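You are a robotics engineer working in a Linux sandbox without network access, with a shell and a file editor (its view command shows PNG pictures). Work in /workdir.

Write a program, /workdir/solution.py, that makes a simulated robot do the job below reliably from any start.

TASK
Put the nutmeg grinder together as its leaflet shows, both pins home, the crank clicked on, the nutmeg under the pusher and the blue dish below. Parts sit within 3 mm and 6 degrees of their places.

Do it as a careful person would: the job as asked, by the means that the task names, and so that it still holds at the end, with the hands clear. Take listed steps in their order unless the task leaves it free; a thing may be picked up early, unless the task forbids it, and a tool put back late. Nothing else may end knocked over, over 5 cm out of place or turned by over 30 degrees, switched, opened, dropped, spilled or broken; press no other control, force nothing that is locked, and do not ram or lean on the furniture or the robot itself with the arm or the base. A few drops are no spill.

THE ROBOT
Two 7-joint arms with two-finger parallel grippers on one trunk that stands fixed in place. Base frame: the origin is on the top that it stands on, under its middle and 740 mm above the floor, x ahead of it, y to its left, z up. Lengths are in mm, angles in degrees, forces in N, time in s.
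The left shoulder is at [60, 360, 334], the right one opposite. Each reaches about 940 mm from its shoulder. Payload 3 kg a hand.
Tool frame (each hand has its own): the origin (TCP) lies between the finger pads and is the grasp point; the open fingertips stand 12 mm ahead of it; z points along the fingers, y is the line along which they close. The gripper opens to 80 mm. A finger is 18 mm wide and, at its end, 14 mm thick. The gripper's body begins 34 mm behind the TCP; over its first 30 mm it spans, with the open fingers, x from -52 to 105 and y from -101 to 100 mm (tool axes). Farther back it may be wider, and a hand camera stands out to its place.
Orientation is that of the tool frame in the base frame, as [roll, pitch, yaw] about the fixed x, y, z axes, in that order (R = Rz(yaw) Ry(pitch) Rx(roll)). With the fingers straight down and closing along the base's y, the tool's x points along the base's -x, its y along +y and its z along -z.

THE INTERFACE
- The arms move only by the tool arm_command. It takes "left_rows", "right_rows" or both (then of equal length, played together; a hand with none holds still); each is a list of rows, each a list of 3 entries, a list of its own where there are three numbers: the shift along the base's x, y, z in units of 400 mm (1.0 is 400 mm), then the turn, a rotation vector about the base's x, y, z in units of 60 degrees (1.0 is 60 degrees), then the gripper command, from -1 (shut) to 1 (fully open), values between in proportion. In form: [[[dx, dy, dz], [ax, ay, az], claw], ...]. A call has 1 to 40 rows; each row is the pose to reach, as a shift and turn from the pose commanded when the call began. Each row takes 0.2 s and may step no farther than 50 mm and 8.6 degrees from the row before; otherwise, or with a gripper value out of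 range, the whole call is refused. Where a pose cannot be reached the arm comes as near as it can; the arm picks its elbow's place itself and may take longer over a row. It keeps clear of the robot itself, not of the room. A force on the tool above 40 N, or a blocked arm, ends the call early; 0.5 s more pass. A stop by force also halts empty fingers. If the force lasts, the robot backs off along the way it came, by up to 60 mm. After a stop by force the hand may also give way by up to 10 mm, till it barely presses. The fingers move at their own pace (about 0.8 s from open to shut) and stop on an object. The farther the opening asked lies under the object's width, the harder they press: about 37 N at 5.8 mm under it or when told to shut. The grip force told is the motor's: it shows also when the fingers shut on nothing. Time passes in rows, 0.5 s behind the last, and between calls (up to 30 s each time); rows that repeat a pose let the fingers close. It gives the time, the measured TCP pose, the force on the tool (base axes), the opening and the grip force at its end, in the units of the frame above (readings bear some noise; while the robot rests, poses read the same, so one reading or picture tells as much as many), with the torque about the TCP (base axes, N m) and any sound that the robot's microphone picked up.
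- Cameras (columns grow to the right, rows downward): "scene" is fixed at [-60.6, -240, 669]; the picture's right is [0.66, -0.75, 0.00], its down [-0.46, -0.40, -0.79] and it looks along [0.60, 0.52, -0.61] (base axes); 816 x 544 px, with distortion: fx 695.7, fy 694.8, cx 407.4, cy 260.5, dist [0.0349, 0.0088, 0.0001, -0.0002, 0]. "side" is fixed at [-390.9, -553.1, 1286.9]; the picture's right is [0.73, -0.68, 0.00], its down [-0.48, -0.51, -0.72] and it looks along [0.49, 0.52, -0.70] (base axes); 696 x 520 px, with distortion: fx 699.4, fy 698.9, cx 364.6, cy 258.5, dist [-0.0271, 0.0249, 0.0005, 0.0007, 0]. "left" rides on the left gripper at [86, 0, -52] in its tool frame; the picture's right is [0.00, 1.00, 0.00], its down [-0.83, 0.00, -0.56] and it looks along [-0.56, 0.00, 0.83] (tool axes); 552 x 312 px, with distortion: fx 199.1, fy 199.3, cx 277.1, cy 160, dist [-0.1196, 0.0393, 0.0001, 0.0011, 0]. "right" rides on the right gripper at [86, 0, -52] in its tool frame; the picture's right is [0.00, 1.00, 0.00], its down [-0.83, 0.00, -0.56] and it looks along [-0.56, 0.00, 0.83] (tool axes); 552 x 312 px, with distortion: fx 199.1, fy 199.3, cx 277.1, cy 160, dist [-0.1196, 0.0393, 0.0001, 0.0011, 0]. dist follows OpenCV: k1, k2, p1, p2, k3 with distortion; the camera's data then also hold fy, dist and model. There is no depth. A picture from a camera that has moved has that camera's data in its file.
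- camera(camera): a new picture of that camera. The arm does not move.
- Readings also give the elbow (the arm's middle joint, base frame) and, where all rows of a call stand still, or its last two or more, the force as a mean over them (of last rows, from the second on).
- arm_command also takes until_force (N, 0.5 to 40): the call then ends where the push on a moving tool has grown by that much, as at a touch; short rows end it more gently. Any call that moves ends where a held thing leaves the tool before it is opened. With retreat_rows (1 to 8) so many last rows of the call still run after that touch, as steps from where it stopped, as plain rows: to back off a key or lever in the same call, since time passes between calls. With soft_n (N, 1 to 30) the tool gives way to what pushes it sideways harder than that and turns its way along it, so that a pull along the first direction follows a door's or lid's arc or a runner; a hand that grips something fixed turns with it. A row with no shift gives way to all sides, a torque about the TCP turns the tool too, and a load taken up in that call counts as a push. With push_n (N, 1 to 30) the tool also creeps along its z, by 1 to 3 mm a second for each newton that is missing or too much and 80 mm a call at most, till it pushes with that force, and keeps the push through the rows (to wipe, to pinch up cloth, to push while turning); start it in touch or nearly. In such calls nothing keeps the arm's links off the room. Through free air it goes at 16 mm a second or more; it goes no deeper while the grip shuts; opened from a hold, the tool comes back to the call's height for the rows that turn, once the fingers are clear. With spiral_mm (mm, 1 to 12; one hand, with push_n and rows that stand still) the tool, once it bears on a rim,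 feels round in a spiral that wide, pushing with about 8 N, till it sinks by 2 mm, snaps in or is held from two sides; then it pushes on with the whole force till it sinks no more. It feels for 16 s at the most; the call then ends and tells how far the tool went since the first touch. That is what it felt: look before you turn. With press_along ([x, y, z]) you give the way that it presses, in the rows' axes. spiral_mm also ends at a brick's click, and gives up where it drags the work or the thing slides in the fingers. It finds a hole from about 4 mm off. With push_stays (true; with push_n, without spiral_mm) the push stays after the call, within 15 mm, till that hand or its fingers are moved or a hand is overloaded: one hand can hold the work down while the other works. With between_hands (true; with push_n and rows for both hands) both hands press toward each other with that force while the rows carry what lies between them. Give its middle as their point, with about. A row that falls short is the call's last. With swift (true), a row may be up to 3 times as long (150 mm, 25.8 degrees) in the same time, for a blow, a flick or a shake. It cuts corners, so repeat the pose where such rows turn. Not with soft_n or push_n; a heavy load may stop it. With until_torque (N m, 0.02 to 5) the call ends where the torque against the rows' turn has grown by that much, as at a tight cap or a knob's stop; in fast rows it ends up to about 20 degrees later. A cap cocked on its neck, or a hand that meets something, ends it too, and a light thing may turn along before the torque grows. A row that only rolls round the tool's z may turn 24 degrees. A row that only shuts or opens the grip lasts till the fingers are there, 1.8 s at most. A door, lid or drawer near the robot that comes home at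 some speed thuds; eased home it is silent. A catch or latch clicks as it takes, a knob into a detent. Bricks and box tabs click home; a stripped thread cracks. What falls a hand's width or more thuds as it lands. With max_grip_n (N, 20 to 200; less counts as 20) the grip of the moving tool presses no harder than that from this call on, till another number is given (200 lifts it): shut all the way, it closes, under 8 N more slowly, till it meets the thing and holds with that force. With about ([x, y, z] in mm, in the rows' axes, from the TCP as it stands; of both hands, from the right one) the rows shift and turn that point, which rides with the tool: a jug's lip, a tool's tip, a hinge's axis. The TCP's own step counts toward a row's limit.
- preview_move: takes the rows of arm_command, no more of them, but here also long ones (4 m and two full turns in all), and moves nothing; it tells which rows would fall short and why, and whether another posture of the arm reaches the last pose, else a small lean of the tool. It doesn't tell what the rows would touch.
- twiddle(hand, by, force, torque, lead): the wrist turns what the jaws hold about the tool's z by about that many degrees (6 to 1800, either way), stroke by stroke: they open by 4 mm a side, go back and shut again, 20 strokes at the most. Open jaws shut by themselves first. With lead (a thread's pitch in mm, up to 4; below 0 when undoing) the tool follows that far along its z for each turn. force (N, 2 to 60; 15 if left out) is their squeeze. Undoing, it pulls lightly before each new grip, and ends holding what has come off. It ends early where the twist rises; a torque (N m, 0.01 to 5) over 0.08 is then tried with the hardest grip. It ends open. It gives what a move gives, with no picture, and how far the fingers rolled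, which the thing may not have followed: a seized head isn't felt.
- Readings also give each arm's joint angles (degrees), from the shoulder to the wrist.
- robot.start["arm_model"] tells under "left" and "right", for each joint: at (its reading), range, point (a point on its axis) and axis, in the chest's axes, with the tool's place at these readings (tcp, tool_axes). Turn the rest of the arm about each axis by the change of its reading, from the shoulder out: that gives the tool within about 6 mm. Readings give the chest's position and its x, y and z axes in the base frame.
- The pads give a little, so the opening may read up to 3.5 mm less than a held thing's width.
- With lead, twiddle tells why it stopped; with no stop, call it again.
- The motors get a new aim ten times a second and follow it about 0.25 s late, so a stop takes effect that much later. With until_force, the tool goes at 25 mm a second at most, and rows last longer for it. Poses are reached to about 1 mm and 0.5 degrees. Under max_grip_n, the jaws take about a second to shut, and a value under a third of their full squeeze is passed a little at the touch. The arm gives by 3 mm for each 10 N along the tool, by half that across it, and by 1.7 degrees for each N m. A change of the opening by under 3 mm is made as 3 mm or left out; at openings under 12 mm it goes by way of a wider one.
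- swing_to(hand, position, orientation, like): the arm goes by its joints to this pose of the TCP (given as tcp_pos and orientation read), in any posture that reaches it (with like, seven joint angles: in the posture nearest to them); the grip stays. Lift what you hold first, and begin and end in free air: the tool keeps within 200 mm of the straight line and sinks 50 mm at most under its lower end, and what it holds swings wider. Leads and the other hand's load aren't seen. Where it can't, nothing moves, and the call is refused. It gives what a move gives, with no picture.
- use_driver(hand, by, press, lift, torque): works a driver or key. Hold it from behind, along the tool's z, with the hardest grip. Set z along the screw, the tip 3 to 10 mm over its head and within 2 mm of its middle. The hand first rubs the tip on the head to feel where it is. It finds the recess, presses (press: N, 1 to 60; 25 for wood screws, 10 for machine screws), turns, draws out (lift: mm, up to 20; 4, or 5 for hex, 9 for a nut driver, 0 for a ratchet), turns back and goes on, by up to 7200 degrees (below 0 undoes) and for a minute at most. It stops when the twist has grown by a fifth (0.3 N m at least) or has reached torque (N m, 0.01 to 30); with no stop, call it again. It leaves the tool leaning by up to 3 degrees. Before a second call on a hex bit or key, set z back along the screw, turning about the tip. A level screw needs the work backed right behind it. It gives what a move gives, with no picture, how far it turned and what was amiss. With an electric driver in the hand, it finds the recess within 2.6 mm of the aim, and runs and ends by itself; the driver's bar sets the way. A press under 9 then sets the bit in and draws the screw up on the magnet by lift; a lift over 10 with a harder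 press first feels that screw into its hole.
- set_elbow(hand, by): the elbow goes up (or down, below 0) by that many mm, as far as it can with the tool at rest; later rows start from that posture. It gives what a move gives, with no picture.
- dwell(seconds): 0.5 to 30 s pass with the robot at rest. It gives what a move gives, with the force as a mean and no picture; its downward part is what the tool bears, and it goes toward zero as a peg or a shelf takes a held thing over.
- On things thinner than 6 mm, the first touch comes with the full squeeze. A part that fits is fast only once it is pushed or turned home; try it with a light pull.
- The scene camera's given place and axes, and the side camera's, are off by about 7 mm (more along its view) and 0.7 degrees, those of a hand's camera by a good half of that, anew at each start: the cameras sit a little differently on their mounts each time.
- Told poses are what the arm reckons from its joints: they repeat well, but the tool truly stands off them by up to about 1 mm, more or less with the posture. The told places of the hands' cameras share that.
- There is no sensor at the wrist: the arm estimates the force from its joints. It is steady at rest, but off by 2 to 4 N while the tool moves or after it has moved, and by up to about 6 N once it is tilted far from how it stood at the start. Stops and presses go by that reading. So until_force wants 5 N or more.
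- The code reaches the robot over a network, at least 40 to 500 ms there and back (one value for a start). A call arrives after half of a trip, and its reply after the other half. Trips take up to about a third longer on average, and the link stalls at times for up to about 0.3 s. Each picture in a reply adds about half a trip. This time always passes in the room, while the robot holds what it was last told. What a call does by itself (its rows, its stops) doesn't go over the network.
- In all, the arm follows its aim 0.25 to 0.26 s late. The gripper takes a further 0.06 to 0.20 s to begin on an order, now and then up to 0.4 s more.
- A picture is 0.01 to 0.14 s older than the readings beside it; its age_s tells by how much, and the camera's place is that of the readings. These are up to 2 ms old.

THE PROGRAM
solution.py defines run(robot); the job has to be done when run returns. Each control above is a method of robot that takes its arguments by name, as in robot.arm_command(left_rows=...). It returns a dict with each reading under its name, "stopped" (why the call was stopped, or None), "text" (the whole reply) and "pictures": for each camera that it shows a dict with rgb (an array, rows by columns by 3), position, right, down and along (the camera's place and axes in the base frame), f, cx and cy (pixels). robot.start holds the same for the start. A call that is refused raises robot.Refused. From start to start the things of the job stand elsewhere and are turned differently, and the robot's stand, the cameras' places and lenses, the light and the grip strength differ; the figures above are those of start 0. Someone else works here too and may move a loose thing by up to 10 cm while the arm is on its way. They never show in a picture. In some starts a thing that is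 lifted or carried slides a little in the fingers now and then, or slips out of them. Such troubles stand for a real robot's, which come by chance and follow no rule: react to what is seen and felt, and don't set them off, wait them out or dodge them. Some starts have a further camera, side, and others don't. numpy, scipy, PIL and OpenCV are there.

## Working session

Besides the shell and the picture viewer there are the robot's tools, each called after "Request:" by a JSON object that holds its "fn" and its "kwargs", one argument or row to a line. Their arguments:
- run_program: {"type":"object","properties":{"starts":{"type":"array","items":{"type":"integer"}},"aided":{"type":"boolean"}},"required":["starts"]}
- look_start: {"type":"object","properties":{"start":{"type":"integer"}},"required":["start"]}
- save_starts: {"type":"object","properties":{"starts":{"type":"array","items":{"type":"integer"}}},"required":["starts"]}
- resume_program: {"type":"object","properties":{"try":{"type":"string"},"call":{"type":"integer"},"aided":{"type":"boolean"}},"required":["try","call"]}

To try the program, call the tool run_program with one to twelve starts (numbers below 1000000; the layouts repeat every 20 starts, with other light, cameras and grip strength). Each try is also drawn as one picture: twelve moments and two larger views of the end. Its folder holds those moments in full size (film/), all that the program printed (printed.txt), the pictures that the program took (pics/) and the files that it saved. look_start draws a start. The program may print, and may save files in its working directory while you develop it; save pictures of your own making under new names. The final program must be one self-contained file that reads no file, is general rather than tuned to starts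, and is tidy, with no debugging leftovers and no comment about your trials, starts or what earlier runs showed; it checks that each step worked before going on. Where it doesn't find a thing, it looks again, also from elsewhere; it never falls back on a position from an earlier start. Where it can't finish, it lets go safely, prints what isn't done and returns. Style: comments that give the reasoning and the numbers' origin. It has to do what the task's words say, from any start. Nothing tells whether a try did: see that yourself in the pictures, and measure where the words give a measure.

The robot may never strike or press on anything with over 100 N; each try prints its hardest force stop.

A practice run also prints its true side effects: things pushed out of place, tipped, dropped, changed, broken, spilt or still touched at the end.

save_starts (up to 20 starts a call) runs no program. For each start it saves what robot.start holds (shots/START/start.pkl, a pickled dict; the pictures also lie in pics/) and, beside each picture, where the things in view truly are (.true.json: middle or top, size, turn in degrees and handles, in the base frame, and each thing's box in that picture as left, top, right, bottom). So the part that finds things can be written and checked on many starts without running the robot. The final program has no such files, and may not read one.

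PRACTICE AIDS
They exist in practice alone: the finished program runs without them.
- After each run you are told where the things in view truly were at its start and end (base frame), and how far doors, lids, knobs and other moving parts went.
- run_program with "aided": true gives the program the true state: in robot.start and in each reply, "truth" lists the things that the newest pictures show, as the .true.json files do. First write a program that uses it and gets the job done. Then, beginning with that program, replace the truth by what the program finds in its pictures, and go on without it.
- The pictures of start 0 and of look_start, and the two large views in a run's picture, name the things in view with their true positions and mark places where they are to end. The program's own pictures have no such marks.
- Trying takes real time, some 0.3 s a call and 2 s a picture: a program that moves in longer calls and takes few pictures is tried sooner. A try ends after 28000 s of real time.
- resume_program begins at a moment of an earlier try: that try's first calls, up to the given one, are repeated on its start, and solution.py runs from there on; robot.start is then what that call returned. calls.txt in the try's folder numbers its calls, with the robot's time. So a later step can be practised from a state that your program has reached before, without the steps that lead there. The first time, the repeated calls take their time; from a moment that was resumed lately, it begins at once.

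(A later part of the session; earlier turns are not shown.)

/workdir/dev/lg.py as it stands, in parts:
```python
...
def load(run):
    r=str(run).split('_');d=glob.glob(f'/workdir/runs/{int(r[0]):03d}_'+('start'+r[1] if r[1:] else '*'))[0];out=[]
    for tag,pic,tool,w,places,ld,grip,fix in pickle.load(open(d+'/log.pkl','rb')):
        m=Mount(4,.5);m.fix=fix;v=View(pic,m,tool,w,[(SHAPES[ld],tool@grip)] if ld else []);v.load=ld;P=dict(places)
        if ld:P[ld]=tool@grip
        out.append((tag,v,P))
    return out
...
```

```bash
cd /workdir; head -c 1500 runs/054_start26/calls.txt; echo; python3 - <<'E'
import json
d=json.load(open('/workdir/shots/0/pics/000_scene.true.json')) if __import__('os').path.exists('/workdir/shots/0/pics/000_scene.true.json') else None
print(json.dumps(d)[:2500])
E
ls shots/0 shots/0/pics
```

```text
1 2.7 s arm_command
2 4.2 s arm_command
3 5.3 s set_elbow
4 7.8 s arm_command
5 7.9 s camera
6 12.1 s arm_command
7 12.3 s camera
8 15.3 s arm_command
9 16.7 s arm_command
10 16.9 s camera
11 18.8 s arm_command
12 19.0 s camera
13 22.4 s arm_command
14 22.6 s camera
15 26.4 s arm_command
16 29.1 s arm_command
17 29.2 s camera
18 43.7 s arm_command
19 44.7 s set_elbow
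20 44.9 s camera
21 48.5 s arm_command
22 51.8 s arm_command
23 53.0 s arm_command
24 53.2 s camera
25 58.2 s arm_command
26 59.5 s arm_command
27 63.4 s arm_command
28 67.3 s arm_command
29 70.0 s arm_command
30 70.2 s camera
31 75.9 s arm_command
32 80.4 s arm_command
33 83.7 s arm_command
34 83.9 s camera
35 90.1 s arm_command
36 91.1 s set_elbow
37 91.3 s camera
38 126.5 s arm_command
39 127.4 s arm_command
40 127.6 s preview_move
41 127.8 s preview_move
42 132.3 s arm_command
43 132.5 s camera
44 133.7 s arm_command
45 134.8 s arm_command
46 137.5 s arm_command
47 138.6 s arm_command
48 139.7 s arm_command
49 141.5 s arm_command
50 142.3 s arm_command
51 142.5 s camera
52 144.1 s arm_command
53 144.3 s camera
54 148.9 s arm_command
55 153.1 s arm_command
56 155.9 s arm_command
57 162.2 s arm_command
58 163.4 s arm_command
59 164.3 s arm_command
60 166.0 s arm_command
61 166.2 s camera
62 169.6 s preview_move
63 169.8 s preview_move
64 174.2 s arm_command
65 178.1 s arm_command
66 180.9 s arm_command
67 181.1 s camera
68 182.3 s arm_command
69 183.4 s arm_command
70 186.1 s arm_command
71 187.2 s arm_command

{"time_s": 0.0, "things": [{"name": "iron grinder base", "centre": [438.0, 352.0, 20.0], "size": [150.0, 104.0, 39.0], "yaw": 0.0, "tilt": 0, "foot_top_z": [0.0, 39.0], "box": [273, 262, 392, 348]}, {"name": "square column", "centre": [305.0, 348.0, 40.0], "size": [30.0, 30.0, 80.0], "yaw": 3.0, "tilt": 0, "foot_top_z": [0.0, 80.0], "box": [239, 302, 280, 369]}, {"name": "lock pin", "centre": [385.0, 148.0, 19.0], "size": [18.0, 18.0, 71.0], "yaw": 11.0, "tilt": 90, "foot_top_z": [10.0, 28.0], "box": [392, 376, 446, 409]}, {"name": "grinder housing", "centre": [184.0, 179.0, 47.0], "size": [54.0, 56.0, 93.0], "yaw": -108.0, "tilt": 0, "foot_top_z": [0.0, 93.0],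 "box": [236, 414, 306, 517]}, {"name": "lock pin", "centre": [434.0, 157.0, 19.0], "size": [18.0, 18.0, 71.0], "yaw": 11.0, "tilt": 90, "foot_top_z": [10.0, 28.0], "box": [412, 352, 465, 382]}, {"name": "grating drum", "centre": [505.0, 185.0, 39.0], "size": [51.0, 51.0, 88.0], "yaw": -149.0, "tilt": 90, "foot_top_z": [13.0, 64.0], "box": [433, 281, 486, 338]}, {"name": "feed chute", "centre": [656.0, 302.0, 21.0], "size": [36.0, 36.0, 42.0], "yaw": 90.0, "tilt": 0, "foot_top_z": [0.0, 42.0], "box": [439, 222, 472, 262]}, {"name": "round nutmeg", "centre": [228.0, 291.0, 11.0], "size": [22.0, 22.0, 22.0], "yaw": 177.0, "tilt": 0, "foot_top_z": [0.0, 22.0], "box": [235, 399, 253, 418]}, {"name": "wooden pusher", "centre": [355.0, 443.0, 30.0], "size": [28.0, 28.0, 60.0], "yaw": 177.0, "tilt": 0, "foot_top_z": [0.0, 60.0], "box": [232, 272, 263, 313]}, {"name": "blue catch dish", "centre": [568.0, 309.0, 12.0], "size": [56.0, 56.0, 24.0], "yaw": -136.0, "tilt": 0, "foot_top_z": [0.0, 24.0], "box": [396, 253, 434, 285]}, {"name": "red grinder crank", "centre": [265.0, 178.0, 14.0], "size": [84.0, 28.0, 48.0], "yaw": -90.0, "tilt": 90, "foot_top_z": [0.0, 28.0], "box": [293, 415, 370, 460]}, {"name": "grinder leaflet", "centre": [452.0, 581.0, 133.0], "size": [420.0, 193.0, 265.0], "yaw": 0.0, "tilt": 0, "foot_top_z": [0.0, 265.0], "box": [48, 36, 375, 335]}, {"name": "drum rest", "centre": [446.0, 174.0, 11.0], "size": [250.0, 110.0, 21.0], "yaw": 11.0, "tilt": 0, "foot_top_z": [0.0, 21.0], "box": [347, 292, 508, 445]}]}
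shots/0:
pics
start.pkl

shots/0/pics:
000_left.json
000_left.png
000_left.true.json
000_right.json
000_right.png
000_right.true.json
000_scene.json
000_scene.png
000_scene.true.json
000_side.json
000_side.png
000_side.true.json
```

```bash
cd /workdir; for r in 040_start7 041_start2 041_start7 046_start7 051_start5; do echo "== $r"; grep -n -B7 -A3 "slipped" runs/$r/dbg.txt | grep -v "push \|would fall" | cut -c1-230; done 2>/dev/null | head -150
```

```text
== 040_start7
35-  grip 35.6 [ 0.3  1.4 -0.8]
36-   elbow left [-31.   2.  27.  -0. -17.   1.  12.] 144.3
37-   elbow left [-31.   2.  27.  -0. -17.   1.  12.] 145.3
38-  [look 12 call 62 t 145]
39-  load chute [ 0.1  0.  -0.4  0.1  0.1 -0. ] 0.66 152 loose [ 0.4  0.  -0.7  0.2  0.2 -0. ] 0.67 35.6
40-     truth-mine [-0.1  0.3 -0.3] truth in tool [-2.  -0.1 11.1]
41-   stop: arm_command stopped in row 4 (left hand): the held thing left the tool; the commanded pose is now the measured one
42:TROUBLE making room the chute slipped out of the fingers 63
43-   elbow left [-43.  -5.  42.  -1.  10.   3. -11.] 150.2
44-   elbow left [-30.  -2.  29.  -0.   6.   2.  -7.] 151.6
45-  [look 13 call 66 t 152]
== 041_start2
478-  [look 98 call 525 t 786]
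479-  before [-1.1 -0.1  0.   0.  -0.  -0.3] 0.45 195
480-  grip 26.6 [1.3 1.  1.4]
481-  [look 99 call 535 t 798]
482-  load crank [-0.3 -0.3 -0.2  0.2  0.1 -0.1] 0.39 178 loose [-0.8 -0.3 -0.1  0.6  0.9 -0.3] 0.38 26.6 
483-     truth-mine [ 0.6  0.6 -0. ] truth in tool [ 9.5 27.5  1.2]
484-   stop: arm_command stopped in row 4 (right hand): the held thing left the tool; the commanded pose is now the measured one
485:TROUBLE crank the crank slipped out of the fingers 536
486-  [look 100 call 542 t 815]
487-  [look 101 call 544 t 820]
488-  [look 102 call 547 t 824]
== 041_start7
133-  [look 31 call 178 t 306]
134-  before [ 0.6 -0.3  0.  -0.  -0.  -0.3] 0.5 307
135-  grip 44.9 [-1.9  3.5 -2.1]
136-  [look 32 call 187 t 318]
137-  load housing [ 0.   0.3 -0.5 -0.1 -0.  -0. ] 0.25 206 loose [ -1.9  -0.4  -0.9   0.3 -21.9   0.2] 0.31 44.2 
138-     truth-mine [ -1.8   1.4 -20.3] truth in tool [-46.6  -0.2  37. ]
139-   stop: arm_command stopped in row 15 (left hand): the held thing left the tool; the commanded pose is now the measured one
140:TROUBLE housing the housing slipped out of the fingers 188
141-  [look 33 call 190 t 325]
142-  [look 34 call 192 t 329]
143-  [look 35 call 195 t 334]
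== 046_start7
477-     truth-mine [ 0.2 -0.1 -0.2] truth in tool [ -8.1 -27.4   3.6]
478-  [look 74 call 420 t 671]
479-  stayed 0.73 64 
480-  load crank [ 0.  -0.  -0.1  0.4 -0.1 -0.2] 0.44 99 26.6
481-     truth-mine [ 0.1 -0.1  0. ] truth in tool [ -7.9 -27.4   3.3]
482-   way right 8 26
483-   stop: arm_command stopped in row 11 (right hand): the held thing left the tool; the commanded pose is now the measured one
484:TROUBLE crank the crank slipped out of the fingers 421
485-  [look 75 call 425 t 688]
486-  [look 76 call 427 t 692]
487-  [look 77 call 430 t 697]
--
547-take crank left 1.0 0 [240.3, 284.8, 16.6] [179.8, -30.4, 171.9] -> [278.5, 214.6, 17.0] [-180.0, -30.0, -90.0]
548-  [look 98 call 519 t 879]
549-  before [ 0.4  0.1  0.  -0.   0.  -0.2] 0.45 114
550-  grip 26.8 [-1.2  1.4 -2. ]
551-  [look 99 call 528 t 890]
552-  load crank [ 0.  -0.1 -0.3  0.  -0.   0.1] 0.3 98 26.8
553-     truth-mine [1.  0.  0.3] truth in tool [-11.8 -27.7  -4.3]
554:TROUBLE crank the crank slipped out of the fingers 529
555-  [look 100 call 531 t 895]
556-  [look 101 call 534 t 900]
557-  [look 102 call 537 t 905]
== 051_start5
758-  [look 127 call 722 t 1088]
759-  before [ 0.   0.5 -0.  -0.   0.  -0. ] 0.41 135
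760-  grip 54.0 [-0.2 -2.7  1.1] [   2.1   45.8    7.    95.   -17.3   68.8 -191.5]
761-  [look 128 call 730 t 1097]
762-  load dish [-0.4 -0.2 -0.6 -0.1 -0.2  0.1] 0.42 119 54.0
763-     truth-mine [-0.1 -0.8 -0.7] truth in tool [ 5.8  0.7 17.2]
764-   stop: arm_command stopped in row 4 (left hand): the held thing left the tool; the commanded pose is now the measured one
765:TROUBLE dish the dish slipped out of the fingers 731
766-  [look 129 call 735 t 1106]
767-  [look 130 call 738 t 1111]
768-  [look 131 call 741 t 1116]
```

```bash
cd /workdir; cp -r src bak/src_056; cat dev/sub.py dev/build.py dev/t5.py dev/lg.py | head -90; grep -h "^DROP\|TRUE\|^refound" runs/056_*/dbg.txt | cut -c1-110 | uniq | head -90
```

```text
def sub(f,*pairs):
    s=open('/workdir/src/'+f).read()
    for a,b in pairs:
        assert s.count(a)==1,(f,a,s.count(a))
        s=s.replace(a,b)
    open('/workdir/src/'+f,'w').write(s)
def cut(f,start,end,new):
    s=open('/workdir/src/'+f).read();assert s.count(start)==1,(start,s.count(start));a=s.index(start);b=s.index(end,a) if end else len(s)
    open('/workdir/src/'+f,'w').write(s[:a]+new+s[b:])
import sys,glob,os,re
os.chdir('/workdir')
s=''.join(open(p).read() for p in sorted(glob.glob('src/*.py')))
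clean=re.sub(r"(?m)^ *dbg\w*\(.*\n","",s)
open('dev/core.py','w').write(clean)
if os.environ.get('FINAL'):open('solution.py','w').write(clean)
else:open('solution.py','w').write(s+''.join('\n\n'+open(e).read() for e in ['dev/aid.py','dev/dbg.py']+sys.argv[1:]))
from sv import *
C=pickle.load(open('cal20.pkl','rb'))
def cal(s):
    d,fix,w=C[s];V,P=survey(d);m=V[0].mount;m.fix=fix.copy();m.kept=fix.copy();m.weight=w.copy();return V,P
if __name__=='__main__':
    ims=[]
    for s in range(20):
        V,P=cal(s);im=V[1].rgb[:,100:-70,::-1].copy();cv2.putText(im,str(s),(5,20),0,.7,(255,0,255),2);ims.append(im)
    cv2.imwrite('/workdir/pics/a.png',np.vstack([np.hstack(ims[k:k+5]) for k in range(0,20,5)]))
    ims=[]
    for s in range(20):
        st=pickle.load(open(f'/workdir/shots/{s}/start.pkl','rb'));v=View(st['pictures']['scene'],Mount(1,1));P=cal(s)[1]
        g=np.stack(np.meshgrid(np.arange(-215,215,1.1),[0],np.arange(310,-5,-1.1),indexing='ij'),-1)[:,0].transpose(1,0,2)
        uv=v.pixels(apply(inv(v.T)@P['leaflet']@RX(-30),g)).astype(np.float32)
        im=cv2.remap(v.rgb[:,:,::-1],uv[...,0],uv[...,1],cv2.INTER_CUBIC);cv2.putText(im,str(s),(5,20),0,.7,(255,0,255),2);ims.append(im)
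    cv2.imwrite('/workdir/pics/b.png',np.vstack([np.hstack(ims[k:k+5]) for k in range(0,20,5)]))
import sys;sys.path.insert(0,'/workdir/dev')
from core import *
exec(open('/workdir/dev/aid.py').read())
import pickle,glob
def load(run):
    r=str(run).split('_');d=glob.glob(f'/workdir/runs/{int(r[0]):03d}_'+('start'+r[1] if r[1:] else '*'))[0];out=[]
    for tag,pic,tool,w,places,ld,grip,fix in pickle.load(open(d+'/log.pkl','rb')):
        m=Mount(4,.5);m.fix=fix;v=View(pic,m,tool,w,[(SHAPES[ld],tool@grip)] if ld else []);v.load=ld;P=dict(places)
        if ld:P[ld]=tool@grip
        out.append((tag,v,P))
    return out
if __name__=='__main__':
    L=load(sys.argv[1])
    if len(sys.argv)<3:print([(i,l[0][:20]) for i,l in enumerate(L)])
    else:
        z=float(sys.argv[3]) if len(sys.argv)>3 else 1.4
        ims=[]
        for i in map(int,sys.argv[2].split(',')):
            tag,v,P=L[i];im=overlay(v,[(SHAPES[k],T) for k,T in P.items()],2) if len(sys.argv)<5 else cv2.resize(v.rgb[:,:,::-1],None,fx=2,fy=2,interpolation=cv2.INTER_CUBIC)
            im=cv2.resize(im[:,150:-150],None,fx=z/2,fy=z/2,interpolation=cv2.INTER_AREA);cv2.putText(im,f'{i} {tag}',(5,20),0,.6,(255,0,255),2);ims.append(im)
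        n=3 if z<1.6 else 2
        while len(ims)%n and len(ims)>n:ims.append(ims[0]*0)
        cv2.imwrite('/workdir/pics/a.png',np.vstack([np.hstack(ims[k:k+n]) for k in range(0,len(ims),n)]))
  TRUE column [250.0, 443.0, 40.0] yaw 125.0 tilt 0 [0.0, 80.0]
refound column [250.0, 443.2, 0.0] [0.0, -0.0, 125.1]
  TRUE housing [174.0, 522.0, 47.0] yaw -99.0 tilt 0 [0.0, 93.0]
refound housing [173.0, 519.7, 0.0] [-0.0, -0.0, -99.4]
DROP column 17 27 [322. 467. 149.]
  TRUE column [300.0, 409.0, 15.0] yaw 10.0 tilt 90 [0.0, 30.0]
refound column [306.5, 370.5, 14.1] [-89.5, -0.5, 9.6]
  TRUE column [199.0, 280.0, 40.0] yaw -41.0 tilt 0 [0.0, 80.0]
refound column [198.8, 279.1, -0.0] [0.0, -0.0, 139.4]
DROP pin1 8 10 [401. 249.  58.]
  TRUE pin1 [401.0, 238.0, 19.0] yaw -3.0 tilt 90 [10.0, 28.0]
  TRUE pin1 [482.0, 159.0, 19.0] yaw -3.0 tilt 90 [10.0, 28.0]
refound pin1 [481.2, 145.0, 18.9] [-88.8, 0.5, -1.8]
DROP pin1 7 12 [398. 304. 118.]
  TRUE pin1 [412.0, 190.0, 19.0] yaw 5.0 tilt 90 [10.0, 28.0]
  TRUE pin1 [377.0, 336.0, 14.0] yaw 6.0 tilt 98 [0.0, 28.0]
refound pin1 [364.1, 335.4, 8.7] [-88.4, 0.7, -79.7]
DROP pin2 10 10 [401. 336. 103.]
  TRUE pin2 [337.0, 270.0, 9.0] yaw -117.0 tilt 90 [0.0, 18.0]
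  TRUE pin2 [411.0, 385.0, 29.0] yaw 161.0 tilt 92 [17.0, 40.0]
refound pin2 [344.0, 282.8, 7.7] [-90.8, -0.8, 155.2]
DROP drum 7 10 [524. 330. 122.]
  TRUE drum [524.0, 333.0, 36.0] yaw 28.0 tilt 75 [-4.0, 76.0]
DROP crank 1 17 [295. 226.  43.]
  TRUE crank [305.0, 218.0, 14.0] yaw -81.0 tilt 90 [0.0, 28.0]
refound crank [311.1, 191.2, 13.2] [90.7, -0.3, 98.4]
DROP pin1 7 12 [363. 156.  65.]
  TRUE pin1 [202.0, 238.0, 9.0] yaw -126.0 tilt 90 [0.0, 18.0]
  TRUE pin1 [468.0, 67.0, 19.0] yaw 0.0 tilt 90 [10.0, 28.0]
refound pin1 [465.0, 52.8, 22.8] [-87.5, -0.6, 0.2]
DROP nutmeg 2 24 [577. 168.  59.]
  TRUE nutmeg [580.0, -1368.0, -729.0] yaw -114.0 tilt 128 [-746.0, -712.0]
DROP pusher 12 24 [583. 361. 209.]
  TRUE pusher [582.0, 362.0, 30.0] yaw 8.0 tilt 0 [0.0, 60.0]
refound pusher [582.5, 362.2, 0.4] [0.0, -0.2, 7.4]
  TRUE pusher [412.0, 381.0, 177.0] yaw -2.0 tilt 1 [147.0, 207.0]
DROP column 8 21 [278. 305. 112.]
  TRUE column [292.0, 243.0, 15.0] yaw -23.0 tilt 90 [0.0, 30.0]
refound column [310.1, 278.9, 13.6] [-38.2, 89.3, -154.9]
  TRUE crank [181.0, 121.0, 14.0] yaw 0.0 tilt 90 [0.0, 28.0]
refound crank [209.4, 123.2, 13.9] [89.9, 0.2, 179.5]
  TRUE nutmeg [306.0, 210.0, 11.0] yaw 36.0 tilt 62 [-7.0, 29.0]
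refound nutmeg [306.1, 210.5, -0.7] [-0.2, -0.1, 0.0]
  TRUE column [274.0, 372.0, 40.0] yaw 135.0 tilt 0 [0.0, 80.0]
refound column [273.8, 371.7, 0.0] [0.0, -0.0, 135.4]
DROP column 19 31 [348. 392.  79.]
  TRUE column [381.0, 326.0, 15.0] yaw -2.0 tilt 90 [0.0, 30.0]
refound column [379.2, 285.9, 15.1] [-89.8, 0.1, -1.9]
  TRUE base [498.0, 384.0, 20.0] yaw 3.0 tilt 0 [0.0, 39.0]
refound base [498.4, 383.5, -0.2] [0.3, -0.2, 2.4]
DROP column 7 16 [381. 410. 106.]
  TRUE column [340.0, 396.0, 15.0] yaw -162.0 tilt 90 [0.0, 30.0]
refound column [377.8, 408.6, 13.6] [-56.6, 88.5, 141.9]
DROP pin1 12 13 [358. 279.  63.]
  TRUE pin1 [362.0, 136.0, 19.0] yaw 1.0 tilt 90 [10.0, 28.0]
  TRUE pin1 [366.0, 272.0, 16.0] yaw 36.0 tilt 102 [0.0, 32.0]
refound pin1 [362.2, 122.4, 19.0] [-88.7, 0.2, -0.1]
DROP pin1 5 9 [424. 166.  72.]
  TRUE pin1 [390.0, 150.0, 19.0] yaw 112.0 tilt 90 [10.0, 28.0]
  TRUE pin1 [482.0, 116.0, 19.0] yaw 0.0 tilt 90 [10.0, 28.0]
refound pin1 [393.6, 137.1, 18.7] [-89.5, 0.3, 15.4]
DROP column 30 30 [412. 391. 116.]
  TRUE column [412.0, 393.0, 56.0] yaw 180.0 tilt 0 [16.0, 96.0]
DROP drum 13 14 [509. 379. 139.]
  TRUE drum [490.0, 401.0, 37.0] yaw 100.0 tilt 100 [-6.0, 80.0]
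refound drum [530.9, 400.5, 42.2] [172.3, 87.7, -5.2]
  TRUE drum [555.0, 453.0, 23.0] yaw 20.0 tilt 93 [-14.0, 61.0]
refound drum [566.9, 410.2, 24.0] [173.8, 87.6, -80.6]
DROP column 26 46 [471. 378. 101.]
  TRUE column [476.0, 377.0, 56.0] yaw -102.0 tilt 0 [16.0, 96.0]
refound column [476.3, 377.8, 15.9] [0.0, -0.1, 77.8]
DROP housing 6 26 [222. 183. 131.]
  TRUE crank [288.0, 187.0, 14.0] yaw -129.0 tilt 90 [0.0, 28.0]
refound crank [271.6, 165.4, 14.0] [90.0, -1.1, 50.2]
  TRUE housing [205.0, 252.0, 27.0] yaw -68.0 tilt 90 [0.0, 54.0]
refound housing [223.0, 210.0, 28.5] [-26.9, -89.7, -40.8]
  TRUE nutmeg [305.0, 443.0, 11.0] yaw -125.0 tilt 60 [-8.0, 29.0]
refound nutmeg [304.8, 442.6, -0.3] [-0.0, -0.1, 0.0]
```

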